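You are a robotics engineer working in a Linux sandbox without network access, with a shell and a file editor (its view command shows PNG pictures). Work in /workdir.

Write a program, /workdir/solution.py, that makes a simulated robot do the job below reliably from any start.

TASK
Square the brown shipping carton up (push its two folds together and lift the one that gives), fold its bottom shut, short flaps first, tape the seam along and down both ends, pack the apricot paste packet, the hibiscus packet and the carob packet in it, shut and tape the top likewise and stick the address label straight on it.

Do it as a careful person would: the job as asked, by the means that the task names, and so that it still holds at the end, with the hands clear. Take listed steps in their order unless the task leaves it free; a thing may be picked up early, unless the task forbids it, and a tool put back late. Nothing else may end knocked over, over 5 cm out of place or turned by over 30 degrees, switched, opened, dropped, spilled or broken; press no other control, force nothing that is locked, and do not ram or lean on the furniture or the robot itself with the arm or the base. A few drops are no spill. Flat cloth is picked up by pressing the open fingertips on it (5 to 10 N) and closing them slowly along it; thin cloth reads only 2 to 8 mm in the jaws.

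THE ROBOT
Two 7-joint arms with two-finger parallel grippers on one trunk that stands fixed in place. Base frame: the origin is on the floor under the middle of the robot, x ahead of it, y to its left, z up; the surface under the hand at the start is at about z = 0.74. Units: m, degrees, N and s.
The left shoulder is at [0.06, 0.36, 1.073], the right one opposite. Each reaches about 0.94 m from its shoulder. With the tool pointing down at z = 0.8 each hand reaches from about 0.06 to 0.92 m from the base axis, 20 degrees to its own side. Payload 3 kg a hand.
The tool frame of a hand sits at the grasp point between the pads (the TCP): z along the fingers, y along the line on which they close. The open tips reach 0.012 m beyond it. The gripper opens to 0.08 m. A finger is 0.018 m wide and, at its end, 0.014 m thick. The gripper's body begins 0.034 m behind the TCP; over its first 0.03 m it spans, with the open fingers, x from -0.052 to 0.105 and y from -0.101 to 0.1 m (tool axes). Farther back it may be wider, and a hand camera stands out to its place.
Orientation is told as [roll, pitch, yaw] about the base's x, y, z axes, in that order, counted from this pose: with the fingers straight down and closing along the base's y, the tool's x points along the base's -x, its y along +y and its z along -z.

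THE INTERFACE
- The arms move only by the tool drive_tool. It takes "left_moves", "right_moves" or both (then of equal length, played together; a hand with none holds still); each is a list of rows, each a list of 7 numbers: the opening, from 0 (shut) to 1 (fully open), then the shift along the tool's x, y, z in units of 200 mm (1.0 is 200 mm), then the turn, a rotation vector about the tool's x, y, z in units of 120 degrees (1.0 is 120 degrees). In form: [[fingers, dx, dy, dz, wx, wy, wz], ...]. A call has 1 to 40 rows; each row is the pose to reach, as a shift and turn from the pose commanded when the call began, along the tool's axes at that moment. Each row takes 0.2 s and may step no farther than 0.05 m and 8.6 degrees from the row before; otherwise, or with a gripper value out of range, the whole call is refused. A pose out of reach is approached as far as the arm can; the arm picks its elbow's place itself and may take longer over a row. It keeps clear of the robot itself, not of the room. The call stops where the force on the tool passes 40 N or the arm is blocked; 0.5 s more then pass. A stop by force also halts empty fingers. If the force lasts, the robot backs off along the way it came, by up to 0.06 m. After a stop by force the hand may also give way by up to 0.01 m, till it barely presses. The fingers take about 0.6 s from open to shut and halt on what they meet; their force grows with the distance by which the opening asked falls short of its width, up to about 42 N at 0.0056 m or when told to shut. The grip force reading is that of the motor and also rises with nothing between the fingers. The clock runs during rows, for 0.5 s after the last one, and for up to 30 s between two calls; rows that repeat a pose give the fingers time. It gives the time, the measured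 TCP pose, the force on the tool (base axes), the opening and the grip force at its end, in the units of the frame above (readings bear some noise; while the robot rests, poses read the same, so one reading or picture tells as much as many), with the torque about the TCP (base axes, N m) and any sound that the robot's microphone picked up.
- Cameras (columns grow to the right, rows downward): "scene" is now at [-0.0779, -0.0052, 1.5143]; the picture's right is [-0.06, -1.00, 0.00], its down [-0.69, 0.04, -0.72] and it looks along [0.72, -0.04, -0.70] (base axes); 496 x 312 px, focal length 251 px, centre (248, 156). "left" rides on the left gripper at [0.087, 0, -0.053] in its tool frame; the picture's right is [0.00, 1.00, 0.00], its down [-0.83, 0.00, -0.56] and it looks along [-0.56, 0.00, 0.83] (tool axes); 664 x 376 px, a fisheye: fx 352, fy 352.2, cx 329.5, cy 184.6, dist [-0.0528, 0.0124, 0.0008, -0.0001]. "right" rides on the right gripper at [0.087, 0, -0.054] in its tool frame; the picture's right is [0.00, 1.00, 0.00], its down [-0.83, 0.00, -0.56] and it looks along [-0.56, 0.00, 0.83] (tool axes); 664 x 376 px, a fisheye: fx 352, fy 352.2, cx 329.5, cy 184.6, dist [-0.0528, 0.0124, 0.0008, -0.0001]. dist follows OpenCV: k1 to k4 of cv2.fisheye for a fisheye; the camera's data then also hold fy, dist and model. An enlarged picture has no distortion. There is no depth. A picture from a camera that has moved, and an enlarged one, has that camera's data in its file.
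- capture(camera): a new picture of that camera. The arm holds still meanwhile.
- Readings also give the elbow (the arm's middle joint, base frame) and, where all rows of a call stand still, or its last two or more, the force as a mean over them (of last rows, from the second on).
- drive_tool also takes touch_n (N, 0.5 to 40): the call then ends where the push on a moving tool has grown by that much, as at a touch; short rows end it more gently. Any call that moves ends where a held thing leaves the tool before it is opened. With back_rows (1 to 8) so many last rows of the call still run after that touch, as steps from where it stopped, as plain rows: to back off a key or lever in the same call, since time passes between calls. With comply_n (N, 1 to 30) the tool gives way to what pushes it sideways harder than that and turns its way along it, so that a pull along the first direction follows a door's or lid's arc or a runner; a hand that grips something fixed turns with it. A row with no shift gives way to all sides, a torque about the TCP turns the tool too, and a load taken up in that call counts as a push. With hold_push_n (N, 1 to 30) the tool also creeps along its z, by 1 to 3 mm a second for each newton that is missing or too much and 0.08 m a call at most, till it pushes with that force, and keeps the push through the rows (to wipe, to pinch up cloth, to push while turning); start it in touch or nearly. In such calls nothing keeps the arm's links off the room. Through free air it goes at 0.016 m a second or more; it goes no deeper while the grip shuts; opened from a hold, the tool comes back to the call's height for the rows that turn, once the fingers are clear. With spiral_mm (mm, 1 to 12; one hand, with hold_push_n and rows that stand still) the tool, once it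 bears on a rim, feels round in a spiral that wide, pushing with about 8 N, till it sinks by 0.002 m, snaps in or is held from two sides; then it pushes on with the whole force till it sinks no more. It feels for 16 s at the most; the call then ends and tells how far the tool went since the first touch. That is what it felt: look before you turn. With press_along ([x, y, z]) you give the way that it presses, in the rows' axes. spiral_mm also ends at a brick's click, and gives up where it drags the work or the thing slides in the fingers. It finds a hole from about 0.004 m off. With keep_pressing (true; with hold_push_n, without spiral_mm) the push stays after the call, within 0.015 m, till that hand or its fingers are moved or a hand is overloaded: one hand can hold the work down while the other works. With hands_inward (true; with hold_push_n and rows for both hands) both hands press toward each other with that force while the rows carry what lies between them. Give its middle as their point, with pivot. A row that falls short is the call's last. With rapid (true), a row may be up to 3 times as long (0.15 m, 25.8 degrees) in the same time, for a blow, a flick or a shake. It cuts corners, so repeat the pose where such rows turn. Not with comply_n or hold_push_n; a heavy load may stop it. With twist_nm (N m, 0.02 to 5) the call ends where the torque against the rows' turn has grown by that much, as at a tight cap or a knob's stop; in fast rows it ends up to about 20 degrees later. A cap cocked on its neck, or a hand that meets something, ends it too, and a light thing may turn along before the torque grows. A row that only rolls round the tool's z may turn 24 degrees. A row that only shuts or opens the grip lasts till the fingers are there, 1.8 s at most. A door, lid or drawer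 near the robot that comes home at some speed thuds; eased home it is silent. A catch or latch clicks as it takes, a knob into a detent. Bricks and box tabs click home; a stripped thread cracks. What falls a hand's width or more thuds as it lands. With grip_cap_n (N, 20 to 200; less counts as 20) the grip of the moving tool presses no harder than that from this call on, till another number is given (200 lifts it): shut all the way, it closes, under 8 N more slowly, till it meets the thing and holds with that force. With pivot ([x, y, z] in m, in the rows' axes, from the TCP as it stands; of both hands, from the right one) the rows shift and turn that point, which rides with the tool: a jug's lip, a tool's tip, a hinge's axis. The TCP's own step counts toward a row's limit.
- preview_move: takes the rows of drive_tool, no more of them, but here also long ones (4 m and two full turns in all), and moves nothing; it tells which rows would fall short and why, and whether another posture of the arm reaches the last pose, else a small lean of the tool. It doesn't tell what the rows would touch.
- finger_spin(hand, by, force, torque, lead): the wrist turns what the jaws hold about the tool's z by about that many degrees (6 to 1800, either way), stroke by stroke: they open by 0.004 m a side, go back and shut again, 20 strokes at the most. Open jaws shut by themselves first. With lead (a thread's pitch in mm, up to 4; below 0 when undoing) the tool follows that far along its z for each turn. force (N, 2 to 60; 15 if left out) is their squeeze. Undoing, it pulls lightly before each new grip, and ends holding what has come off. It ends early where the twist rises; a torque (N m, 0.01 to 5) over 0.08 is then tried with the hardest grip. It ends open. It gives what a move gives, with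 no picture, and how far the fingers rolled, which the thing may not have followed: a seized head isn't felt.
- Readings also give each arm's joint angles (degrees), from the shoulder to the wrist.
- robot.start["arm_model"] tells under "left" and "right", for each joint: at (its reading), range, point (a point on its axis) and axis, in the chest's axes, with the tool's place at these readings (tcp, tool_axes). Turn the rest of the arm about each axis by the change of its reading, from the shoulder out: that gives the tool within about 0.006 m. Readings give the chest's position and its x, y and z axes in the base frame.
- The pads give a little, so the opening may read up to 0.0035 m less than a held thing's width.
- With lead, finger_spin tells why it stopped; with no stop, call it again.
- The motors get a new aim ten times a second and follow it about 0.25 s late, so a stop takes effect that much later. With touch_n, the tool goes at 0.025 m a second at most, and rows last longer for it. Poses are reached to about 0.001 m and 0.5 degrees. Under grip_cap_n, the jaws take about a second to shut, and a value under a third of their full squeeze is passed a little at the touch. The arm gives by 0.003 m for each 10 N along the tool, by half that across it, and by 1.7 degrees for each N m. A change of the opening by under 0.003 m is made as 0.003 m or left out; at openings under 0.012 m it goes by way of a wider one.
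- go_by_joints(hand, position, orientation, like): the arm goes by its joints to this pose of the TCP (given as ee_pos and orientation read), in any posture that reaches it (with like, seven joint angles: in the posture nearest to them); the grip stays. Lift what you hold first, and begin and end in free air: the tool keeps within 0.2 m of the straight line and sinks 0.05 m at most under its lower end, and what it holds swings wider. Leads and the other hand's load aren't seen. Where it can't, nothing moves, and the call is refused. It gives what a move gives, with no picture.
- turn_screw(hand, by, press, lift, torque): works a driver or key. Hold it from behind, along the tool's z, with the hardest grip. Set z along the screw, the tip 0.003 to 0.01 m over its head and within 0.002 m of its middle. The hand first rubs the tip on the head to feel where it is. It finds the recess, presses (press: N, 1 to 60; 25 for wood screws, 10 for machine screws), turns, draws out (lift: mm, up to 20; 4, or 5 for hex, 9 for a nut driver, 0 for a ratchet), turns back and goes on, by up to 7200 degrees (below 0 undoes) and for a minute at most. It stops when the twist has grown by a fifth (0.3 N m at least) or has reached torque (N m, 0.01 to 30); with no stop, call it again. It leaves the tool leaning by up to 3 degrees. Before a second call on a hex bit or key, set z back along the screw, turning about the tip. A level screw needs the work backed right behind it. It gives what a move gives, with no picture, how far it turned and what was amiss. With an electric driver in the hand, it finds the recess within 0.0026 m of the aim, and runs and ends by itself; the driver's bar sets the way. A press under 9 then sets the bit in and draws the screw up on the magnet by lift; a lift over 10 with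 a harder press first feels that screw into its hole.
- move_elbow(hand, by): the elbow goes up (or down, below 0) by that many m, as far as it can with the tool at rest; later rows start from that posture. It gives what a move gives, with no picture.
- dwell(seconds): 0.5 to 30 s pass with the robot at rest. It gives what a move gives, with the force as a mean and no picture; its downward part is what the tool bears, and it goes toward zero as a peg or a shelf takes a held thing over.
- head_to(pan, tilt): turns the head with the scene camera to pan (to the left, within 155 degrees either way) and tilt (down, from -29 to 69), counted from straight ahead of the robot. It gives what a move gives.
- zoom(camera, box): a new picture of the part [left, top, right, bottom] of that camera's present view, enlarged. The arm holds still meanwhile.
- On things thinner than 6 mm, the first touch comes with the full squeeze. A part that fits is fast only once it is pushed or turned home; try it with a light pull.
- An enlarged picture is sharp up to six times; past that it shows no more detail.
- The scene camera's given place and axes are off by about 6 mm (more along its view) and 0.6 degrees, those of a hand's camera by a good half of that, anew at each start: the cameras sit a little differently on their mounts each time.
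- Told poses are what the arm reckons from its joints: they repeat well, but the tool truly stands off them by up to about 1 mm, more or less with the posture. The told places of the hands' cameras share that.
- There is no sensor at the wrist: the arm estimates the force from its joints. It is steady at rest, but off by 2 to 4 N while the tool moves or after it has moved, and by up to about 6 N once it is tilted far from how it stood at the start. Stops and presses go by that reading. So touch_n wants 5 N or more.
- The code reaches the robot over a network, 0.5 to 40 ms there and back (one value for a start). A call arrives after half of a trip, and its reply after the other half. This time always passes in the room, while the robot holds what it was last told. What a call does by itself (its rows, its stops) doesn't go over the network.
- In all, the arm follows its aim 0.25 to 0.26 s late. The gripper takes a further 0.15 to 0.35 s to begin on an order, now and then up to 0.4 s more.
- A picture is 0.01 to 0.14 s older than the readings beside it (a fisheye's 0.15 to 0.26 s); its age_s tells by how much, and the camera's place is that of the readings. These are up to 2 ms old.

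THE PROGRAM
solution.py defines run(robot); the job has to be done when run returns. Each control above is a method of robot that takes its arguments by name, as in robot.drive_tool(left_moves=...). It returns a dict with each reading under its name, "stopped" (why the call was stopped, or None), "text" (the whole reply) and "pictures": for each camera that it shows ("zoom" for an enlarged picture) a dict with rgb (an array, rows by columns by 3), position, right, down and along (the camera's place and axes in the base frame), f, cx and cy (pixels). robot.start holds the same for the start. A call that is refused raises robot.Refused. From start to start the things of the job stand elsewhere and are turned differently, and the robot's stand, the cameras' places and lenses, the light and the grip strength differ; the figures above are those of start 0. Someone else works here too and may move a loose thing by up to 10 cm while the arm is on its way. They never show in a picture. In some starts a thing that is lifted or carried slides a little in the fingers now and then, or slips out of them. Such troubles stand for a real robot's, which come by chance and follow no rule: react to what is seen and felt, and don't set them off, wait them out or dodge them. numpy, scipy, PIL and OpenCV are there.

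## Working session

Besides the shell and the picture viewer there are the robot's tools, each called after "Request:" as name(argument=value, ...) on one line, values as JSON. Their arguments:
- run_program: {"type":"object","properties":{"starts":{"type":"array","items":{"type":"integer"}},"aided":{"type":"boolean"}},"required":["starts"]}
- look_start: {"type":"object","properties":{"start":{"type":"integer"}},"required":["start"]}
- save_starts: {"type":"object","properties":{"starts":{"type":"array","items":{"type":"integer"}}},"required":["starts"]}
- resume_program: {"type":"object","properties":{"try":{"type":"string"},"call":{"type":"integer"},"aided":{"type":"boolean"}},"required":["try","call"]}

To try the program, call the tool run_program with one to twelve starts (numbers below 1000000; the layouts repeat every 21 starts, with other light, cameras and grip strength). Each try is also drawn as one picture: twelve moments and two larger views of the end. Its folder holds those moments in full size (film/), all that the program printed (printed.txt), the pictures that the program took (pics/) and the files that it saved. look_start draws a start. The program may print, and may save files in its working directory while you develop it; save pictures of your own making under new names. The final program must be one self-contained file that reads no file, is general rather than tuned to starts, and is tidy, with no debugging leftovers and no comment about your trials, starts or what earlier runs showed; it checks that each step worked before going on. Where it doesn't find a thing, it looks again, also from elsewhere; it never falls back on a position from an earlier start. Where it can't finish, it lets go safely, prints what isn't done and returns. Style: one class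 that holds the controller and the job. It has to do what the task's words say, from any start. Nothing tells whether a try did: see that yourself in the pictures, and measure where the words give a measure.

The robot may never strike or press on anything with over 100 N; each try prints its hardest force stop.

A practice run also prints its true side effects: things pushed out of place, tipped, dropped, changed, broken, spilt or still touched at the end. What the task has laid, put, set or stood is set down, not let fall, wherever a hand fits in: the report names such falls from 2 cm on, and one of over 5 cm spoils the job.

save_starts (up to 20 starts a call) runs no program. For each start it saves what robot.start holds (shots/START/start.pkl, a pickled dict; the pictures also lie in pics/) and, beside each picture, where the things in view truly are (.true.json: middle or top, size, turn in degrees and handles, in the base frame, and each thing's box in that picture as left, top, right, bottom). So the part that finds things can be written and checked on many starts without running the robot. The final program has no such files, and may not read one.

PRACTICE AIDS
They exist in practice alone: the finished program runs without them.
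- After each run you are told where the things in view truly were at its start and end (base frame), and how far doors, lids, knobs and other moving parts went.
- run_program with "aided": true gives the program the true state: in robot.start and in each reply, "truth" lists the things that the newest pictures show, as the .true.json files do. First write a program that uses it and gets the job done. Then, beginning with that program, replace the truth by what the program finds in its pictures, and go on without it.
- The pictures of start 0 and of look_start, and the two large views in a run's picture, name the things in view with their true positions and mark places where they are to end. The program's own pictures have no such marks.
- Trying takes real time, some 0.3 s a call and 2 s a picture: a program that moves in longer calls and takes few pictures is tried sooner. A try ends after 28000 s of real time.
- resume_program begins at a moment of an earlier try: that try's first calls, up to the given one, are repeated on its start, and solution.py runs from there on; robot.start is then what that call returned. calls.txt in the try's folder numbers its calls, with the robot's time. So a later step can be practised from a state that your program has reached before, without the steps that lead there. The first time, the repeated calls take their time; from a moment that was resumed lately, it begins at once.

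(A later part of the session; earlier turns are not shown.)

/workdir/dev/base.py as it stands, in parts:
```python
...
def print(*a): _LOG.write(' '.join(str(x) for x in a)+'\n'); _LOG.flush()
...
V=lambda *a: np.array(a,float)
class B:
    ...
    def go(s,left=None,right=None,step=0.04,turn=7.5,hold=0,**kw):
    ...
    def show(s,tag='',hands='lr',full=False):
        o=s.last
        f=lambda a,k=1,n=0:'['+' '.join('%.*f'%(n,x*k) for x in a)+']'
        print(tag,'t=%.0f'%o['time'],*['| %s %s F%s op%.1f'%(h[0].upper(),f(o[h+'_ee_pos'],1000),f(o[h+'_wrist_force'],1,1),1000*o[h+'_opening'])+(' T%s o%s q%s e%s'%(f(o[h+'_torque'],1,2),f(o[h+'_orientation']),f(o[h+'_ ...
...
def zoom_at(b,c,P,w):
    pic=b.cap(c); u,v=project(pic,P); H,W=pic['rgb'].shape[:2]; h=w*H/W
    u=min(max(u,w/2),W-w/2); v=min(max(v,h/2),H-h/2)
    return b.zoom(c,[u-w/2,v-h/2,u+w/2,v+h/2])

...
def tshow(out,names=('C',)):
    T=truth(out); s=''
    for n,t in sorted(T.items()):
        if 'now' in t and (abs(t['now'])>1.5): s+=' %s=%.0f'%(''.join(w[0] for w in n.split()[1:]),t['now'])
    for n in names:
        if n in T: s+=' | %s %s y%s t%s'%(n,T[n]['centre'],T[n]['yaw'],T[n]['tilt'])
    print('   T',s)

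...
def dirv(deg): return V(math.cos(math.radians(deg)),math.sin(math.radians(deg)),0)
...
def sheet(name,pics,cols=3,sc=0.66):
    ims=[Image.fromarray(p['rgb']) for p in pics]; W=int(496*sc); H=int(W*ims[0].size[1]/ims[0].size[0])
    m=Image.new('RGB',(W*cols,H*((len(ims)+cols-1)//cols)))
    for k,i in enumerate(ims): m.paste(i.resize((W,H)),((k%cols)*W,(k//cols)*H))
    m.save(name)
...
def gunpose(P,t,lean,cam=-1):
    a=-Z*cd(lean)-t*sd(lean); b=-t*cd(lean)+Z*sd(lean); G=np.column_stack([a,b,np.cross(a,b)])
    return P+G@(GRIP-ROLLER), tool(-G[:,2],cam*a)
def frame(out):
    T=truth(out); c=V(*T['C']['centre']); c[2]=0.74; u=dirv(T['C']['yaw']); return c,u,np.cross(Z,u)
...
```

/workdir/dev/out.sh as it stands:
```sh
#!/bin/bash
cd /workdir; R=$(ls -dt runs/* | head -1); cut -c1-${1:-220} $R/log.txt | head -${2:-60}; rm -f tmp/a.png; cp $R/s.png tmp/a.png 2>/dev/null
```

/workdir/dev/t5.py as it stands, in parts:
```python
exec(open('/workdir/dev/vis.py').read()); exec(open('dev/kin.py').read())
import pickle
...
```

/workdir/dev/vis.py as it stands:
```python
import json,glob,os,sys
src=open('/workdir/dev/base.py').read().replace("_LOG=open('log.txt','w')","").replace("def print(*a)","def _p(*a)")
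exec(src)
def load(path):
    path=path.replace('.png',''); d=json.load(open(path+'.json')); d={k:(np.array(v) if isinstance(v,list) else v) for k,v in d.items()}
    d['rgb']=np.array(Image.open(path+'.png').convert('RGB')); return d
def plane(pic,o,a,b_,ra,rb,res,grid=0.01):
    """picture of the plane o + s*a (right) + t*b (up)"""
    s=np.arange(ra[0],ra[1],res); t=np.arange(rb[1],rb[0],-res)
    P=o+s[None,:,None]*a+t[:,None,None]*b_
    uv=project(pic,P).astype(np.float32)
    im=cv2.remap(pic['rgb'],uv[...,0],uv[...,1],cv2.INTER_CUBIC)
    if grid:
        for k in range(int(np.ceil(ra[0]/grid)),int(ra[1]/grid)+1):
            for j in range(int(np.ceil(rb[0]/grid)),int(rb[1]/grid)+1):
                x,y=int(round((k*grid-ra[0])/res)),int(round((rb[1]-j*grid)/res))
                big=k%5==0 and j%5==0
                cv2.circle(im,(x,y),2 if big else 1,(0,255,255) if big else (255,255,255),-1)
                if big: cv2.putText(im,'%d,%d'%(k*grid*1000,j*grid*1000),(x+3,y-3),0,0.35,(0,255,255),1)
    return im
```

Request:
resume_program(try="015_start0", call=108, aided=true)

```text
start 0: the program ran to its end; ended at 152 s after 21 calls; force stops 0; side effects: parcel gun is still touched; picture: runs/017_start0/film.png
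truly, at the start (base frame, m): brown shipping carton middle [0.688, 0.038, 0.742], turned -85.0 degrees; apricot paste packet middle [0.73, 0.441, 0.759], turned -1.0 degrees; brown shipping carton inside top [0.643, 0.034, 0.813], turned -85.0 degrees; hibiscus packet middle [0.729, 0.356, 0.764], turned -1.0 degrees; carob packet middle [0.727, 0.271, 0.762], turned -1.0 degrees; address label middle [0.637, -0.451, 0.815], turned -73.0 degrees; brown shipping carton back wall middle [0.7, -0.102, 0.751], turned to 178.0 degrees (shut 90.0, open 0.0); brown shipping carton back bottom flap middle [0.614, -0.109, 0.751], turned to 0.0 degrees (shut 90.0, open 0.0); brown shipping carton back top flap middle [0.786, -0.094, 0.751], turned to 0.0 degrees (shut 90.0, open 0.0); packet tray middle [0.729, 0.356, 0.746], turned -91.0 degrees; brown shipping carton front bottom flap middle [0.602, 0.03, 0.742], turned to 0.0 degrees (shut 90.0, open 0.0); brown shipping carton left wall middle [0.685, 0.073, 0.748], turned to 2.0 degrees (shut 90.0, open 0.0); brown shipping carton front top flap middle [0.774, 0.045, 0.742], turned to 0.0 degrees (shut 90.0, open 0.0); brown shipping carton left bottom flap middle [0.603, 0.066, 0.748], turned to 0.0 degrees (shut 90.0, open 0.0); label feeder middle [0.662, -0.443, 0.777], turned -73.0 degrees; brown shipping carton left top flap middle [0.767, 0.08, 0.748], turned to 0.0 degrees (shut 90.0, open 0.0)
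truly, at the end (base frame, m): brown shipping carton middle [0.672, 0.027, 0.742], turned -78.0 degrees; apricot paste packet middle [0.73, 0.441, 0.759], turned -1.0 degrees; hibiscus packet middle [0.729, 0.356, 0.764], turned -1.0 degrees; carob packet middle [0.727, 0.271, 0.762], turned -1.0 degrees; address label middle [0.637, -0.451, 0.815], turned -73.0 degrees; red tape gun middle [0.688, -0.012, 0.992], turned 96.0 degrees; brown shipping carton back wall middle [0.671, 0.033, 0.885], turned to 87.8 degrees (shut 90.0, open 0.0); brown shipping carton back bottom flap middle [0.586, 0.015, 0.885], turned to 0.0 degrees (shut 90.0, open 0.0); brown shipping carton back top flap middle [0.755, 0.05, 0.885], turned to -0.0 degrees (shut 90.0, open 0.0); brown shipping carton right top flap middle [0.774, -0.058, 0.814], turned to 0.0 degrees (shut 90.0, open 0.0); brown shipping carton right wall middle [0.693, -0.075, 0.814], turned to 92.2 degrees (shut 90.0, open 0.0); brown shipping carton right bottom flap middle [0.612, -0.091, 0.814], turned to 0.0 degrees (shut 90.0, open 0.0); brown shipping carton left bottom flap middle [0.569, 0.118, 0.814], turned to -0.0 degrees (shut 90.0, open 0.0); brown shipping carton left top flap middle [0.731, 0.151, 0.814], turned to -0.0 degrees (shut 90.0, open 0.0); brown shipping carton front bottom flap middle [0.587, 0.01, 0.742], turned to 0.7 degrees (shut 90.0, open 0.0); label feeder middle [0.662, -0.443, 0.777], turned -73.0 degrees
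truly, parts that move: brown shipping carton back wall turns from 90 (shut) to 0 (open) degrees: 178 at the start, 83.9 to 178 on the way, 87.8 at the end; brown shipping carton back bottom flap turns from 90 (shut) to 0 (open) degrees: 0 at the start, 0 to 0 on the way, 0 at the end; brown shipping carton back top flap turns from 90 (shut) to 0 (open) degrees: 0 at the start, 0 to 0 on the way, -0 at the end; brown shipping carton front bottom flap turns from 90 (shut) to 0 (open) degrees: 0 at the start, 0 to 0.7 on the way, 0.7 at the end; brown shipping carton left wall turns from 90 (shut) to 0 (open) degrees: 2 at the start, 2 to 2 on the way, 2 at the end; brown shipping carton front top flap turns from 90 (shut) to 0 (open) degrees: 0 at the start, 0 to 0.2 on the way, 0.2 at the end; brown shipping carton left bottom flap turns from 90 (shut) to 0 (open) degrees: 0 at the start, 0 to 0 on the way, -0 at the end; brown shipping carton left top flap turns from 90 (shut) to 0 (open) degrees: 0 at the start, 0 to 0 on the way, -0 at the end
```

```bash
/workdir/dev/out.sh
```

```text
view t=141 | R [759 -151 1001] F[0.1 -1.6 -0.3] op56.0 T[0.39 -0.10 -0.13] o[0 -35 100] q[-11 40 27 79 20 65 -98] e[32 -37 127]
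start t=141 | L [674 71 1098] F[1.2 1.0 -1.2] op21.9 T[0.02 -0.12 -0.29] o[90 80 -84] q[43 11 -10 121 -130 53 -23] e[17 27 137]
   T  bw=84 rw=96 | C [0.672, 0.027, 0.742] y-78.0 t0
lift t=143 | L [672 92 1114] F[1.2 -0.8 -5.7] op21.9 T[0.14 -0.21 0.14] o[90 80 -85] q[42 8 -11 123 -131 52 -24] e[16 29 138]
   T  bw=88 rw=92 | C [0.672, 0.027, 0.742] y-78.0 t0
lift2 t=145 | L [669 121 1129] F[1.5 0.1 -6.0] op21.9 T[0.14 -0.24 0.02] o[90 80 -85] q[40 4 -12 126 -134 50 -23] e[15 31 138]
   T  bw=88 rw=92 | C [0.672, 0.027, 0.742] y-78.0 t0
tip -10 t=148 | L [675 54 1116] F[0.9 -1.1 -3.9] op21.9 T[-0.06 0.07 0.10] o[-88 80 98] q[43 11 -10 119 -127 52 -47] e[17 28 137]
   T  bw=88 rw=92 | C [0.672, 0.027, 0.742] y-78.0 t0
tip -30 t=150 | L [682 -5 1082] F[1.6 1.3 -3.7] op21.9 T[-0.08 0.14 -0.09] o[-89 60 96] q[46 20 -8 111 -122 56 -68] e[20 24 134]
   T  bw=88 rw=92 | C [0.672, 0.027, 0.742] y-78.0 t0
tip -45 t=152 | L [685 -39 1043] F[2.1 1.1 -4.8] op21.9 T[-0.11 0.17 -0.08] o[-90 45 96] q[48 27 -8 106 -120 58 -82] e[21 20 132]
   T  bw=88 rw=92 | C [0.672, 0.027, 0.742] y-78.0 t0
```

View /workdir/tmp/a.png

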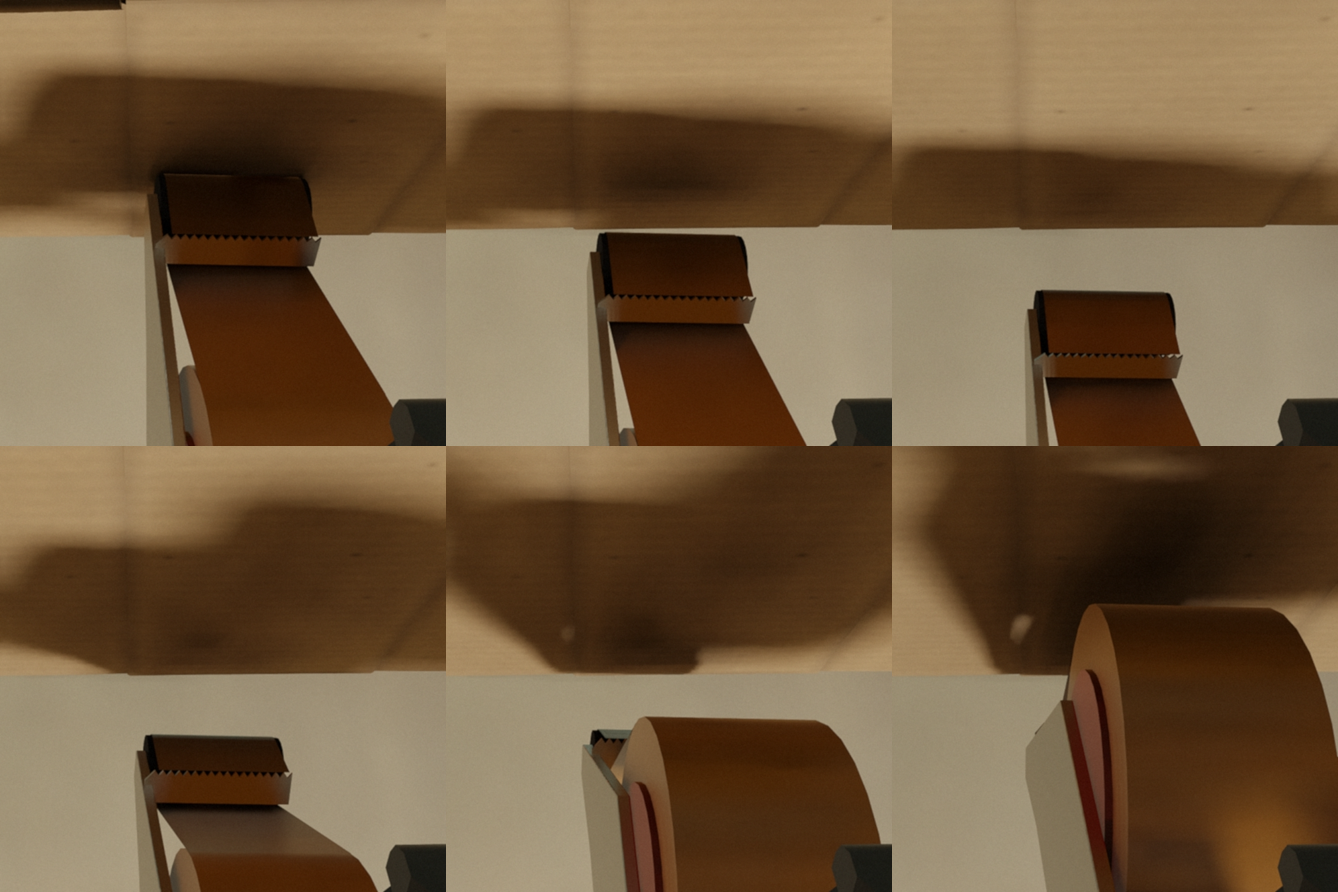

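```bash
cd /workdir; tail -1 runs/017*/calls.txt
cat > dev/e9.py <<'E'
def run(robot):
    b=B(robot); o=robot.capture(camera='scene'); c,u,v=frame(o); t=-u; top=0.1475; b.op['left']=0
    S=c+(top+0.0125)*Z-0.04*t
    b.go(right=(V(0.76,-0.2,1.0),)); pics=[]
    def look(tag):
        b.show(tag,'l',True); tshow(b.last); p=zoom_at(b,'right',S+0.02*t,170); pics.append({'rgb':p['rgb'][::-1,::-1].copy()})
    for l,N in ((10,12),(45,12),(-15,12)):
        b.go(left=gunpose(S+0.03*Z,t,l)); b.go(left=gunpose(S+0.003*Z,t,l),step=0.01)
        Rl=b.cmd['left'][1]; pa=[float(x) for x in Rl.T@-Z]
        b.go(left=(b.cmd['left'][0],),hold=14,hold_push_n=N,press_along=pa); b.show('press','l',True)
        b.go(left=(b.cmd['left'][0]+0.05*t,),step=0.004,hold_push_n=N,press_along=pa); look('drawn')
        b.go(left=(b.cmd['left'][0]+0.02*t+0.02*Z,),step=0.005); look('lift')
    sheet('s.png',pics,3,0.7)
E
cat dev/base.py dev/e9.py > solution.py
```

```text
129 152.1 s zoom
```

Request:
resume_program(try="017_start0", call=123, aided=true)

```text
start 0: the program ran to its end; ended at 184 s after 29 calls; force stops 0; side effects: parcel gun is still touched; picture: runs/018_start0/film.png
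truly, at the start (base frame, m): brown shipping carton middle [0.688, 0.038, 0.742], turned -85.0 degrees; apricot paste packet middle [0.73, 0.441, 0.759], turned -1.0 degrees; brown shipping carton inside top [0.643, 0.034, 0.813], turned -85.0 degrees; hibiscus packet middle [0.729, 0.356, 0.764], turned -1.0 degrees; carob packet middle [0.727, 0.271, 0.762], turned -1.0 degrees; address label middle [0.637, -0.451, 0.815], turned -73.0 degrees; brown shipping carton back wall middle [0.7, -0.102, 0.751], turned to 178.0 degrees (shut 90.0, open 0.0); brown shipping carton back bottom flap middle [0.614, -0.109, 0.751], turned to 0.0 degrees (shut 90.0, open 0.0); brown shipping carton back top flap middle [0.786, -0.094, 0.751], turned to 0.0 degrees (shut 90.0, open 0.0); packet tray middle [0.729, 0.356, 0.746], turned -91.0 degrees; brown shipping carton front bottom flap middle [0.602, 0.03, 0.742], turned to 0.0 degrees (shut 90.0, open 0.0); brown shipping carton left wall middle [0.685, 0.073, 0.748], turned to 2.0 degrees (shut 90.0, open 0.0); brown shipping carton front top flap middle [0.774, 0.045, 0.742], turned to 0.0 degrees (shut 90.0, open 0.0); brown shipping carton left bottom flap middle [0.603, 0.066, 0.748], turned to 0.0 degrees (shut 90.0, open 0.0); label feeder middle [0.662, -0.443, 0.777], turned -73.0 degrees; brown shipping carton left top flap middle [0.767, 0.08, 0.748], turned to 0.0 degrees (shut 90.0, open 0.0)
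truly, at the end (base frame, m): brown shipping carton middle [0.633, 0.107, 0.743], turned -90.0 degrees; apricot paste packet middle [0.73, 0.441, 0.759], turned -1.0 degrees; hibiscus packet middle [0.729, 0.356, 0.764], turned -1.0 degrees; carob packet middle [0.727, 0.271, 0.762], turned -1.0 degrees; address label middle [0.637, -0.451, 0.815], turned -73.0 degrees; red tape gun middle [0.683, -0.031, 0.959], turned 104.0 degrees; brown shipping carton right top flap middle [0.715, 0.045, 0.8], turned to 0.0 degrees (shut 90.0, open 0.0); brown shipping carton right wall middle [0.633, 0.044, 0.8], turned to 128.8 degrees (shut 90.0, open 0.0); brown shipping carton right bottom flap middle [0.55, 0.043, 0.799], turned to 0.0 degrees (shut 90.0, open 0.0); brown shipping carton back top flap middle [0.718, 0.195, 0.857], turned to -0.0 degrees (shut 90.0, open 0.0); brown shipping carton back wall middle [0.631, 0.194, 0.856], turned to 51.2 degrees (shut 90.0, open 0.0); brown shipping carton back bottom flap middle [0.545, 0.193, 0.856], turned to 0.0 degrees (shut 90.0, open 0.0); brown shipping carton front top flap middle [0.719, 0.108, 0.743], turned to 0.2 degrees (shut 90.0, open 0.0); brown shipping carton front bottom flap middle [0.546, 0.106, 0.743], turned to 0.7 degrees (shut 90.0, open 0.0); label feeder middle [0.662, -0.443, 0.777], turned -73.0 degrees; brown shipping carton left top flap middle [0.714, 0.257, 0.8], turned to 1.5 degrees (shut 90.0, open 0.0)
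truly, parts that move: brown shipping carton back wall turns from 90 (shut) to 0 (open) degrees: 178 at the start, 51.1 to 178 on the way, 51.2 at the end; brown shipping carton back bottom flap turns from 90 (shut) to 0 (open) degrees: 0 at the start, 0 to 0 on the way, 0 at the end; brown shipping carton back top flap turns from 90 (shut) to 0 (open) degrees: 0 at the start, 0 to 0 on the way, -0 at the end; brown shipping carton front bottom flap turns from 90 (shut) to 0 (open) degrees: 0 at the start, 0 to 0.7 on the way, 0.7 at the end; brown shipping carton left wall turns from 90 (shut) to 0 (open) degrees: 2 at the start, 2 to 2 on the way, 2 at the end; brown shipping carton front top flap turns from 90 (shut) to 0 (open) degrees: 0 at the start, 0 to 0.2 on the way, 0.2 at the end; brown shipping carton left bottom flap turns from 90 (shut) to 0 (open) degrees: 0 at the start, 0 to 0 on the way, -0 at the end; brown shipping carton left top flap turns from 90 (shut) to 0 (open) degrees: 0 at the start, 0 to 1.5 on the way, 1.5 at the end
```

```bash
/workdir/dev/out.sh 120
```

```text
press t=155 | L [674 -16 1098] F[-0.3 0.7 7.7] op21.9 T[0.24 0.16 0.11] o[92 80 -76] q[46 21 -5 109 -114 62 -34] e[20 23
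drawn t=158 | L [664 32 1075] F[0.8 -1.2 -2.2] op21.9 T[0.14 0.00 0.18] o[91 80 -77] q[45 17 -6 117 -119 62 -28] e[19 25
   T  bw=56 rw=124 | C [0.672, 0.027, 0.742] y-78.0 t0
lift t=160 | L [660 52 1094] F[2.3 -2.5 -5.3] op21.9 T[0.14 -0.22 0.14] o[91 80 -77] q[44 13 -7 120 -120 61 -28] e[17 26
   T  bw=76 rw=104 | C [0.672, 0.027, 0.742] y-78.0 t0
press t=167 | L [651 96 1053] F[1.3 0.1 7.4] op22.0 T[-1.17 -0.24 0.03] o[90 42 -78] q[40 12 -6 127 -126 63 17] e[18 27 
drawn t=170 | L [640 145 1030] F[-0.3 0.2 -2.5] op21.9 T[0.16 -0.01 -0.06] o[90 45 -78] q[38 10 -8 134 -131 63 20] e[17 
   T  bw=51 rw=129 | C [0.672, 0.027, 0.742] y-78.0 t0
lift t=172 | L [635 165 1049] F[0.2 -1.9 -4.7] op21.9 T[0.26 -0.04 0.07] o[90 45 -78] q[37 6 -9 136 -132 61 18] e[16 30 
   T  bw=66 rw=114 | C [0.672, 0.027, 0.742] y-78.0 t0
press t=179 | L [691 -98 1052] F[1.4 1.8 -4.8] op21.9 T[-0.20 0.04 -0.27] o[-89 75 103] q[48 35 -2 93 -110 65 -62] e[23 
drawn t=182 | L [681 -50 996] F[2.0 -1.3 -2.8] op21.9 T[-0.18 -0.16 -0.02] o[-89 75 103] q[47 34 -3 102 -114 66 -53] e[2
   T  bw=54 rw=126 | C [0.633, 0.107, 0.743] y-89.0 t0
lift t=184 | L [677 -30 1016] F[1.5 -1.2 -5.0] op21.9 T[-0.13 -0.09 -0.05] o[-89 75 103] q[47 30 -4 106 -115 66 -53] e[2
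   T  bw=51 rw=129 | C [0.633, 0.107, 0.743] y-90.0 t1
```

View /workdir/tmp/a.png

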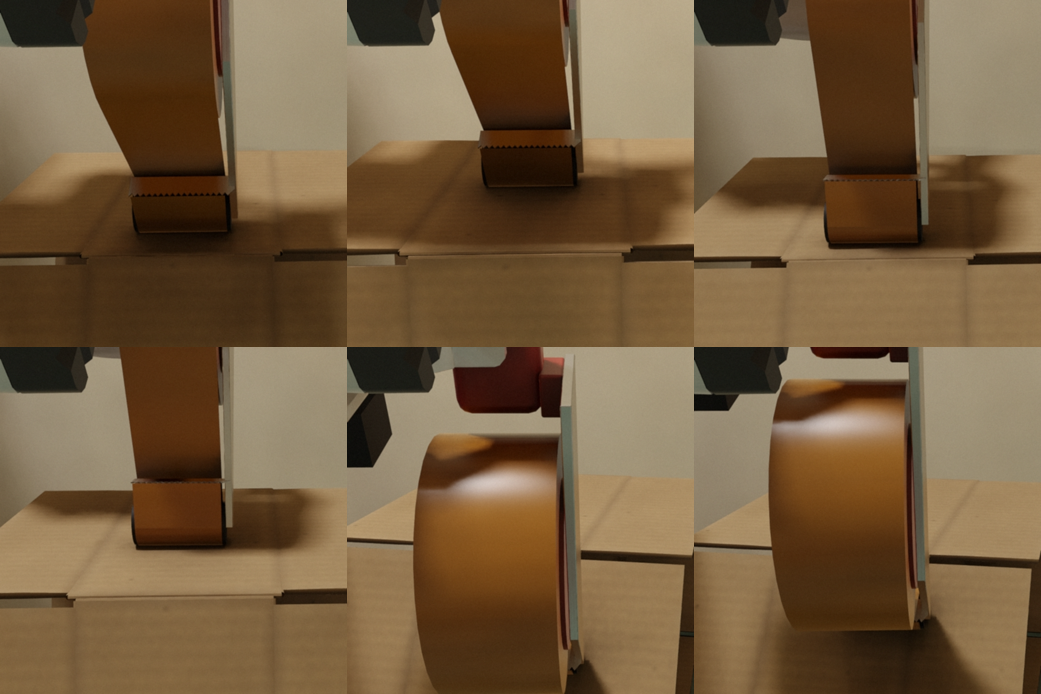

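```bash
cd /workdir; cat > dev/lay.py <<'E'
exec(open('/workdir/dev/vis.py').read())
S=300; tiles=[]
for n in range(21):
    T={}
    for c in ('scene','left','right'):
        for t in json.load(open('shots/%d/pics/000_%s.true.json'%(n,c)))['things']: T[t['name']]=t
    pic=load('shots/%d/pics/000_scene.png'%n)
    im=plane(pic,V(0,0,0.74),V(0,-1,0),V(1,0,0),(-0.95,0.7),(0.25,1.15),1/S*1.5,grid=0).copy()
    px=lambda p:(int((0.95-p[1])*S/1.5),int((1.15-p[0])*S/1.5))
    def rect(c,yaw,a,b,col):
        u=dirv(yaw); v=np.cross(Z,u); cv2.polylines(im,[np.array([px(V(*c)+i*a/2*u+j*b/2*v) for i,j in ((1,1),(1,-1),(-1,-1),(-1,1))])],True,col,1)
    t=T['brown shipping carton']; rect(V(*t['centre'])+0.07*dirv(t['yaw']),t['yaw'],0.35,0.24,(255,255,0)); cv2.circle(im,px(V(*t['centre'])-0.1*dirv(t['yaw']+90)),2,(255,255,0),-1)
    for k in ('packet tray','label feeder','red tape gun'):
        if k in T: rect(T[k]['centre'],T[k]['yaw'],*T[k]['size'][:2],(0,255,255))
    cv2.line(im,px((0.56,0.3)),px((0.56,-0.3)),(255,0,0),1); cv2.circle(im,px((0.7,-0.08)),2,(255,0,0),-1)
    cv2.putText(im,str(n),(5,15),0,0.5,(255,255,255),2); tiles.append(im)
tiles+=[tiles[0]*0]*3
Image.fromarray(np.vstack([np.hstack(tiles[i:i+4]) for i in range(0,24,4)])).save('tmp/a.png')
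E
python3 dev/lay.py
```

```text
(no output)
```

View /workdir/tmp/a.png

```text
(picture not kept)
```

```bash
cd /workdir; mkdir -p src; cat > src/a_geo.py <<'E'
import math

import cv2
import numpy as np
from scipy.optimize import least_squares
from scipy.spatial.transform import Rotation

Z = np.array([0.0, 0.0, 1.0])
TOOL_DOWN = np.diag([-1.0, 1.0, -1.0])
HANDS = ("left", "right")
SHOULDER = {"left": np.array([0.06, 0.36, 1.073]), "right": np.array([0.06, -0.36, 1.073])}
JOINT_LOW = np.array([-164.0, -99, -164, 30, -164, -33, -209])
JOINT_HIGH = np.array([164.0, 99, 164, 174, 164, 179, 119])


def vec(*values):
    return np.array(values, float)


def sin(deg):
    return math.sin(math.radians(deg))


def cos(deg):
    return math.cos(math.radians(deg))


def unit(v):
    return np.asarray(v, float) / np.linalg.norm(v)


def heading(deg):
    return vec(cos(deg), sin(deg), 0)


def yaw_of(v):
    return math.degrees(math.atan2(v[1], v[0]))


def wrap(deg, period=360):
    return (deg + period / 2) % period - period / 2


def left_of(v):
    return np.cross(Z, v)


def flat(v):
    return vec(v[0], v[1], 0)


def turn(axis, deg):
    return Rotation.from_rotvec(unit(axis) * math.radians(deg)).as_matrix()


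def axes(z, x):
    """Tool axes with the fingers along z and the camera towards x."""
    z = unit(z)
    x = unit(x - z * (x @ z))
    return np.column_stack([x, np.cross(z, x), z])


def leaning(d, deg, camera=1):
    """Fingers down and leaning towards d, side by side across d; camera on the side of d or opposite."""
    return axes(d * sin(deg) - Z * cos(deg), camera * (d * cos(deg) + Z * sin(deg)))


def placing(point, R, tool_point):
    """The pose with axes R that brings a point of the tool to a point of the room."""
    return np.asarray(point, float) - R @ np.asarray(tool_point, float), R


def postures(hand, p, R):
    """All joint solutions of a tool pose, sampled along the last joint: angles, elbow tilts, elbows, wrists."""
    q7 = np.radians(np.tile(np.arange(JOINT_LOW[6] + 2, JOINT_HIGH[6], 2.0), 2))
    branch = np.repeat([1.0, -1.0], len(q7) // 2)
    x6, z6 = np.outer(np.cos(q7), R[:, 0]) + np.outer(np.sin(q7), R[:, 1]), R[:, 2]
    d = p - 0.207 * z6 + 0.088 * x6 - SHOULDER[hand]
    upper, lower = math.hypot(0.316, 0.0825), math.hypot(0.384, 0.0825)
    crank = math.atan2(0.0825, 0.316)
    with np.errstate(invalid="ignore", divide="ignore"):
        q4 = np.arccos(((d * d).sum(1) - upper ** 2 - lower ** 2) / (2 * upper * lower))
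        q4 += crank + math.atan2(0.0825, 0.384)
        dx, dz = upper * np.sin(crank - q4) - 0.0825, upper * np.cos(crank - q4) + 0.384
        along, side = d @ z6, (d * x6).sum(1)
        q6 = branch * np.arccos(dz / np.hypot(along, side)) - np.arctan2(side, along)
        c6, s6, c4, s4 = (f(a)[:, None] for a in (q6, q4) for f in (np.cos, np.sin))
        z4, x5 = c6 * z6 - s6 * x6, c6 * x6 + s6 * z6
        x4 = (d - dz[:, None] * z4) / dx[:, None]
        y4 = np.cross(z4, x4)
        q5 = np.arctan2(-(x5 * y4).sum(1), (x5 * x4).sum(1))
        z3, x3 = c4 * z4 - s4 * x4, c4 * x4 + s4 * z4
        sign = np.where(y4[:, 1] * z3[:, 0] - y4[:, 0] * z3[:, 1] < 0, -1.0, 1.0)
        q2, q1 = sign * np.arccos(z3[:, 2]), np.arctan2(-sign * z3[:, 1], sign * z3[:, 0])
        y2 = np.column_stack([np.sin(q1), np.cos(q1), 0 * q1])
        q3 = np.arctan2(-(x3 * y2).sum(1), (x3 * np.cross(y2, z3)).sum(1))
        q = np.degrees(np.column_stack([q1, q2, q3, q4, q5, q6, q7]))
        q[:, 5] = wrap(q[:, 5] - 73) + 73
        ok = ((q > JOINT_LOW) & (q < JOINT_HIGH)).all(1) & (x3[:, 2] * 0 == 0)
        elbow = SHOULDER[hand] + 0.316 * z3 + 0.0825 * x3
        level = np.cross(Z, d)
        tilt = np.degrees(np.arccos(np.clip((y4 * level).sum(1) / np.linalg.norm(level, axis=1), -1, 1)))
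    return q[ok], tilt[ok], elbow[ok], (d + SHOULDER[hand])[ok]


def strains(q, tilt):
    """How awkward postures are: elbow swung out, joints near their ends, arm stretched, wrist straight."""
    room = np.minimum(q - JOINT_LOW, JOINT_HIGH - q)
    return ((tilt / 45) ** 2 + (np.clip(1 - room / vec(20, 20, 20, 25, 20, 20, 25), 0, 1) ** 2).sum(1) * 2
            + np.clip(1 - q[:, 5] / 25, 0, 2) ** 2 + (q[:, 0] / 150) ** 2)


def best_posture(hand, p, R, near=None):
    """The easiest posture for a pose (close to the given one, if any): strain, angles, elbow, wrist."""
    q, tilt, elbow, wrist = postures(hand, p, R)
    if not len(q):
        return math.inf, None, None, None
    cost = strains(q, tilt)
    if near is not None:
        cost = cost + (np.clip(abs(q - near)[:, 4:].max(1) - 45, 0, None) / 30) ** 2
    k = cost.argmin()
    return cost[k], q[k], elbow[k], wrist[k]
E
cat > dev/t6.py <<'E'
exec(open('/workdir/src/a_geo.py').read())
import time
def ori(r,p,y): return Rotation.from_euler('xyz',[r,p,y],degrees=True).as_matrix()@TOOL_DOWN
for h,p,o,q in (('left',(.686,-.048,1.179),(90,80,-83),[47,18,-7,102,-113,52,-42]),('right',(.711,-.229,.801),(0,8,-85),[15,42,-5,100,18,39,82]),('left',(.5783,.3648,1.0151),(0,0,0),[0,-1,0,129,0,52,0])):
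    t=time.time(); Q,tilt,e,w=postures(h,vec(*p),ori(*o)); k=abs(Q-q).sum(1).argmin(); print(len(Q),Q[k].round(),q,tilt[k].round(),e[k].round(2),time.time()-t)
    c,qq,e,w=best_posture(h,vec(*p),ori(*o)); print('   best',round(c,2),qq.round())
ROLLER=vec(0.141,-0.053,0); GRIP=vec(-0.055,-0.016,0.007)
def gunpose(P,t,lean,cam=-1):
    a=-Z*cos(lean)-t*sin(lean); b=-t*cos(lean)+Z*sin(lean); G=np.column_stack([a,b,np.cross(a,b)])
    return P+G@(GRIP-ROLLER), axes(-G[:,2],cam*a)
for c in ((0.68,-0.08),(0.72,-0.08),(0.68,0.0),(0.72,-0.15)):
  for top in (0.108,0.175):
    s=''
    for yaw in range(0,111,10):
        t=heading(yaw); C=vec(*c,0.74); q=None; worst=0
        for x,z,l in ((-0.121,-0.05,0),(-0.121,0,0),(-0.05,0.0125,0),(0,0.0125,15),(0.05,0.0125,30),(0.1,0.0125,45),(0.121,0,58),(0.121,-0.05,58)):
            k,q,_,_=best_posture('left',*gunpose(C+x*t+(top+z)*Z,t,l),q); worst=max(worst,k)
        s+=' %d:%.1f'%(yaw,worst)
    print(c,top,s)
E
python3 dev/t6.py
```

```text
96 [  41.   18.    1.  102. -114.   55.  -43.] [47, 18, -7, 102, -113, 52, -42] 0.0 [0.19 0.25 1.35] 0.002044200897216797
   best 0.05 [  23.   19.   22.  102. -117.   59.  -45.]
37 [  14.   45.  -26.  100.   16.   39. -103.] [15, 42, -5, 100, 18, 39, 82] 18.0 [ 0.34 -0.39  1.24] 0.0008084774017333984
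   best 0.0 [ -8.  41.  -3. 100. -10.  38. -87.]
49 [-23.  -1.  22. 129.   1.  52.  -1.] [0, -1, 0, 129, 0, 52, 0] 1.0 [0.14 0.36 1.39] 0.0007472038269042969
   best 0.02 [-23.  -1.  22. 129.   1.  52.  -1.]
(0.68, -0.08) 0.108  0:inf 10:inf 20:inf 30:1.2 40:inf 50:inf 60:inf 70:inf 80:inf 90:0.6 100:0.2 110:inf
(0.68, -0.08) 0.175  0:inf 10:inf 20:inf 30:1.7 40:inf 50:inf 60:inf 70:inf 80:inf 90:0.6 100:0.1 110:inf
(0.72, -0.08) 0.108  0:inf 10:inf 20:inf 30:inf 40:inf 50:inf 60:inf 70:inf 80:inf 90:0.7 100:5.8 110:inf
(0.72, -0.08) 0.175  0:inf 10:inf 20:inf 30:inf 40:inf 50:inf 60:inf 70:inf 80:inf 90:0.7 100:1.8 110:inf
(0.68, 0.0) 0.108  0:inf 10:inf 20:inf 30:0.9 40:inf 50:inf 60:inf 70:inf 80:inf 90:2.2 100:0.2 110:0.1
(0.68, 0.0) 0.175  0:inf 10:inf 20:inf 30:1.5 40:inf 50:inf 60:inf 70:inf 80:inf 90:inf 100:0.2 110:0.1
(0.72, -0.15) 0.108  0:inf 10:inf 20:inf 30:inf 40:inf 50:inf 60:inf 70:inf 80:1.8 90:inf 100:inf 110:inf
(0.72, -0.15) 0.175  0:inf 10:inf 20:inf 30:inf 40:inf 50:inf 60:inf 70:inf 80:1.9 90:inf 100:inf 110:inf
```

```bash
cd /workdir; python3 - <<'E'
s=open('src/a_geo.py').read()
s=s.replace('''    q7 = np.radians(np.tile(''','''    mirror = vec(1, 1 if hand == "left" else -1, 1)
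    p, R, shoulder = p * mirror, mirror[:, None] * R * mirror, SHOULDER["left"]
    q7 = np.radians(np.tile(''')
s=s.replace("0.088 * x6 - SHOULDER[hand]","0.088 * x6 - shoulder").replace("elbow = SHOULDER[hand] + 0.316","elbow = shoulder + 0.316")
s=s.replace("return q[ok], tilt[ok], elbow[ok], (d + SHOULDER[hand])[ok]","return q[ok], tilt[ok], elbow[ok] * mirror, (d + shoulder)[ok] * mirror")
s=s.replace(" & (x3[:, 2] * 0 == 0)","")
s=s.replace("+ (q[:, 0] / 150) ** 2)","+ (q[:, 0] / 150) ** 2 + (q[:, 2] / 90) ** 2)")
open('src/a_geo.py','w').write(s)
s=open('dev/t6.py').read()
s=s[:s.index("ROLLER=")]+'''
ROLLER=vec(0.141,-0.053,0); GRIP=vec(-0.05,-0.016,0.007)
def gunpose(P,t,lean,gl):
    a=-Z*cos(lean)-t*sin(lean); b=-t*cos(lean)+Z*sin(lean); G=np.column_stack([a,b,np.cross(a,b)])
    return P+G@(GRIP-ROLLER), axes(-G[:,2]*cos(gl)+a*sin(gl),-a)
for gl in (-12,0,20,35):
  for c in ((0.67,-0.08),(0.70,-0.08),(0.70,-0.15),(0.70,0.0)):
    s=''
    for yaw in range(-10,111,10):
        worst=0
        for top in (0.108,0.175):
          t=heading(yaw); C=vec(*c,0.74); q=None
          for x,z,l in ((-0.121,-0.05,0),(-0.121,0,0),(-0.05,0.0125,0),(0,0.0125,10),(0.05,0.0125,20),(0.1,0.0125,35),(0.121,0,45),(0.121,-0.05,45)):
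            k,q,_,_=best_posture('left',*gunpose(C+x*t+(top+z)*Z,t,l,gl),q); worst=max(worst,k)
        if worst<9: s+=' %d:%.1f'%(yaw,worst)
    print(gl,c,s)
'''
open('dev/t6.py','w').write(s)
E
python3 dev/t6.py
```

```text
96 [  41.   18.    1.  102. -114.   55.  -43.] [47, 18, -7, 102, -113, 52, -42] 0.0 [0.19 0.25 1.35] 0.0017626285552978516
   best 0.07 [  41.   18.    1.  102. -114.   55.  -43.]
31 [ 13.  41.  -3. 100.  16.  39.  83.] [15, 42, -5, 100, 18, 39, 82] 2.0 [ 0.32 -0.3   1.26] 0.0007829666137695312
   best 0.0 [ 10.  41.  -0. 100.  13.  39.  85.]
49 [-23.  -1.  22. 129.   1.  52.  -1.] [0, -1, 0, 129, 0, 52, 0] 1.0 [0.14 0.36 1.39] 0.0007536411285400391
   best 0.08 [-23.  -1.  22. 129.   1.  52.  -1.]
-12 (0.67, -0.08)  20:0.1 30:1.4 40:5.1 70:3.2 80:0.6 90:0.1 100:0.2
-12 (0.7, -0.08)  30:1.0 40:3.9 70:3.4 80:0.7 90:0.1 100:1.0
-12 (0.7, -0.15)  30:1.5 40:5.2 60:7.6 70:1.6 80:0.2
-12 (0.7, 0.0)  20:0.2 30:0.4 40:2.5 80:2.2 90:0.2 100:0.1 110:0.2
0 (0.67, -0.08)  20:1.0 30:1.2 90:0.3 100:0.2
0 (0.7, -0.08)  30:0.8 90:0.3 100:0.6
0 (0.7, -0.15)  30:1.5 80:1.1
0 (0.7, 0.0)  20:3.2 30:0.3 90:1.5 100:0.2 110:0.2
20 (0.67, -0.08)  40:2.5 50:5.5 60:5.4 70:7.6 100:1.0
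20 (0.7, -0.08)  50:5.9 60:5.1 70:7.0 100:1.0
20 (0.7, -0.15)  40:7.4 50:5.5 60:5.1 70:7.5
20 (0.7, 0.0)  40:2.0 50:6.4 60:5.2 70:6.3 110:0.4
35 (0.67, -0.08)  40:5.0 50:3.8 60:3.7 70:3.7 80:3.5 90:3.8 100:2.3
35 (0.7, -0.08)  50:4.0 60:3.5 70:3.6 80:3.3 90:3.6
35 (0.7, -0.15)  40:5.2 50:3.6 60:3.5 70:3.3 80:3.0
35 (0.7, 0.0)  50:4.5 60:3.7 70:3.9 80:3.5 90:3.9 100:3.8 110:1.6
```

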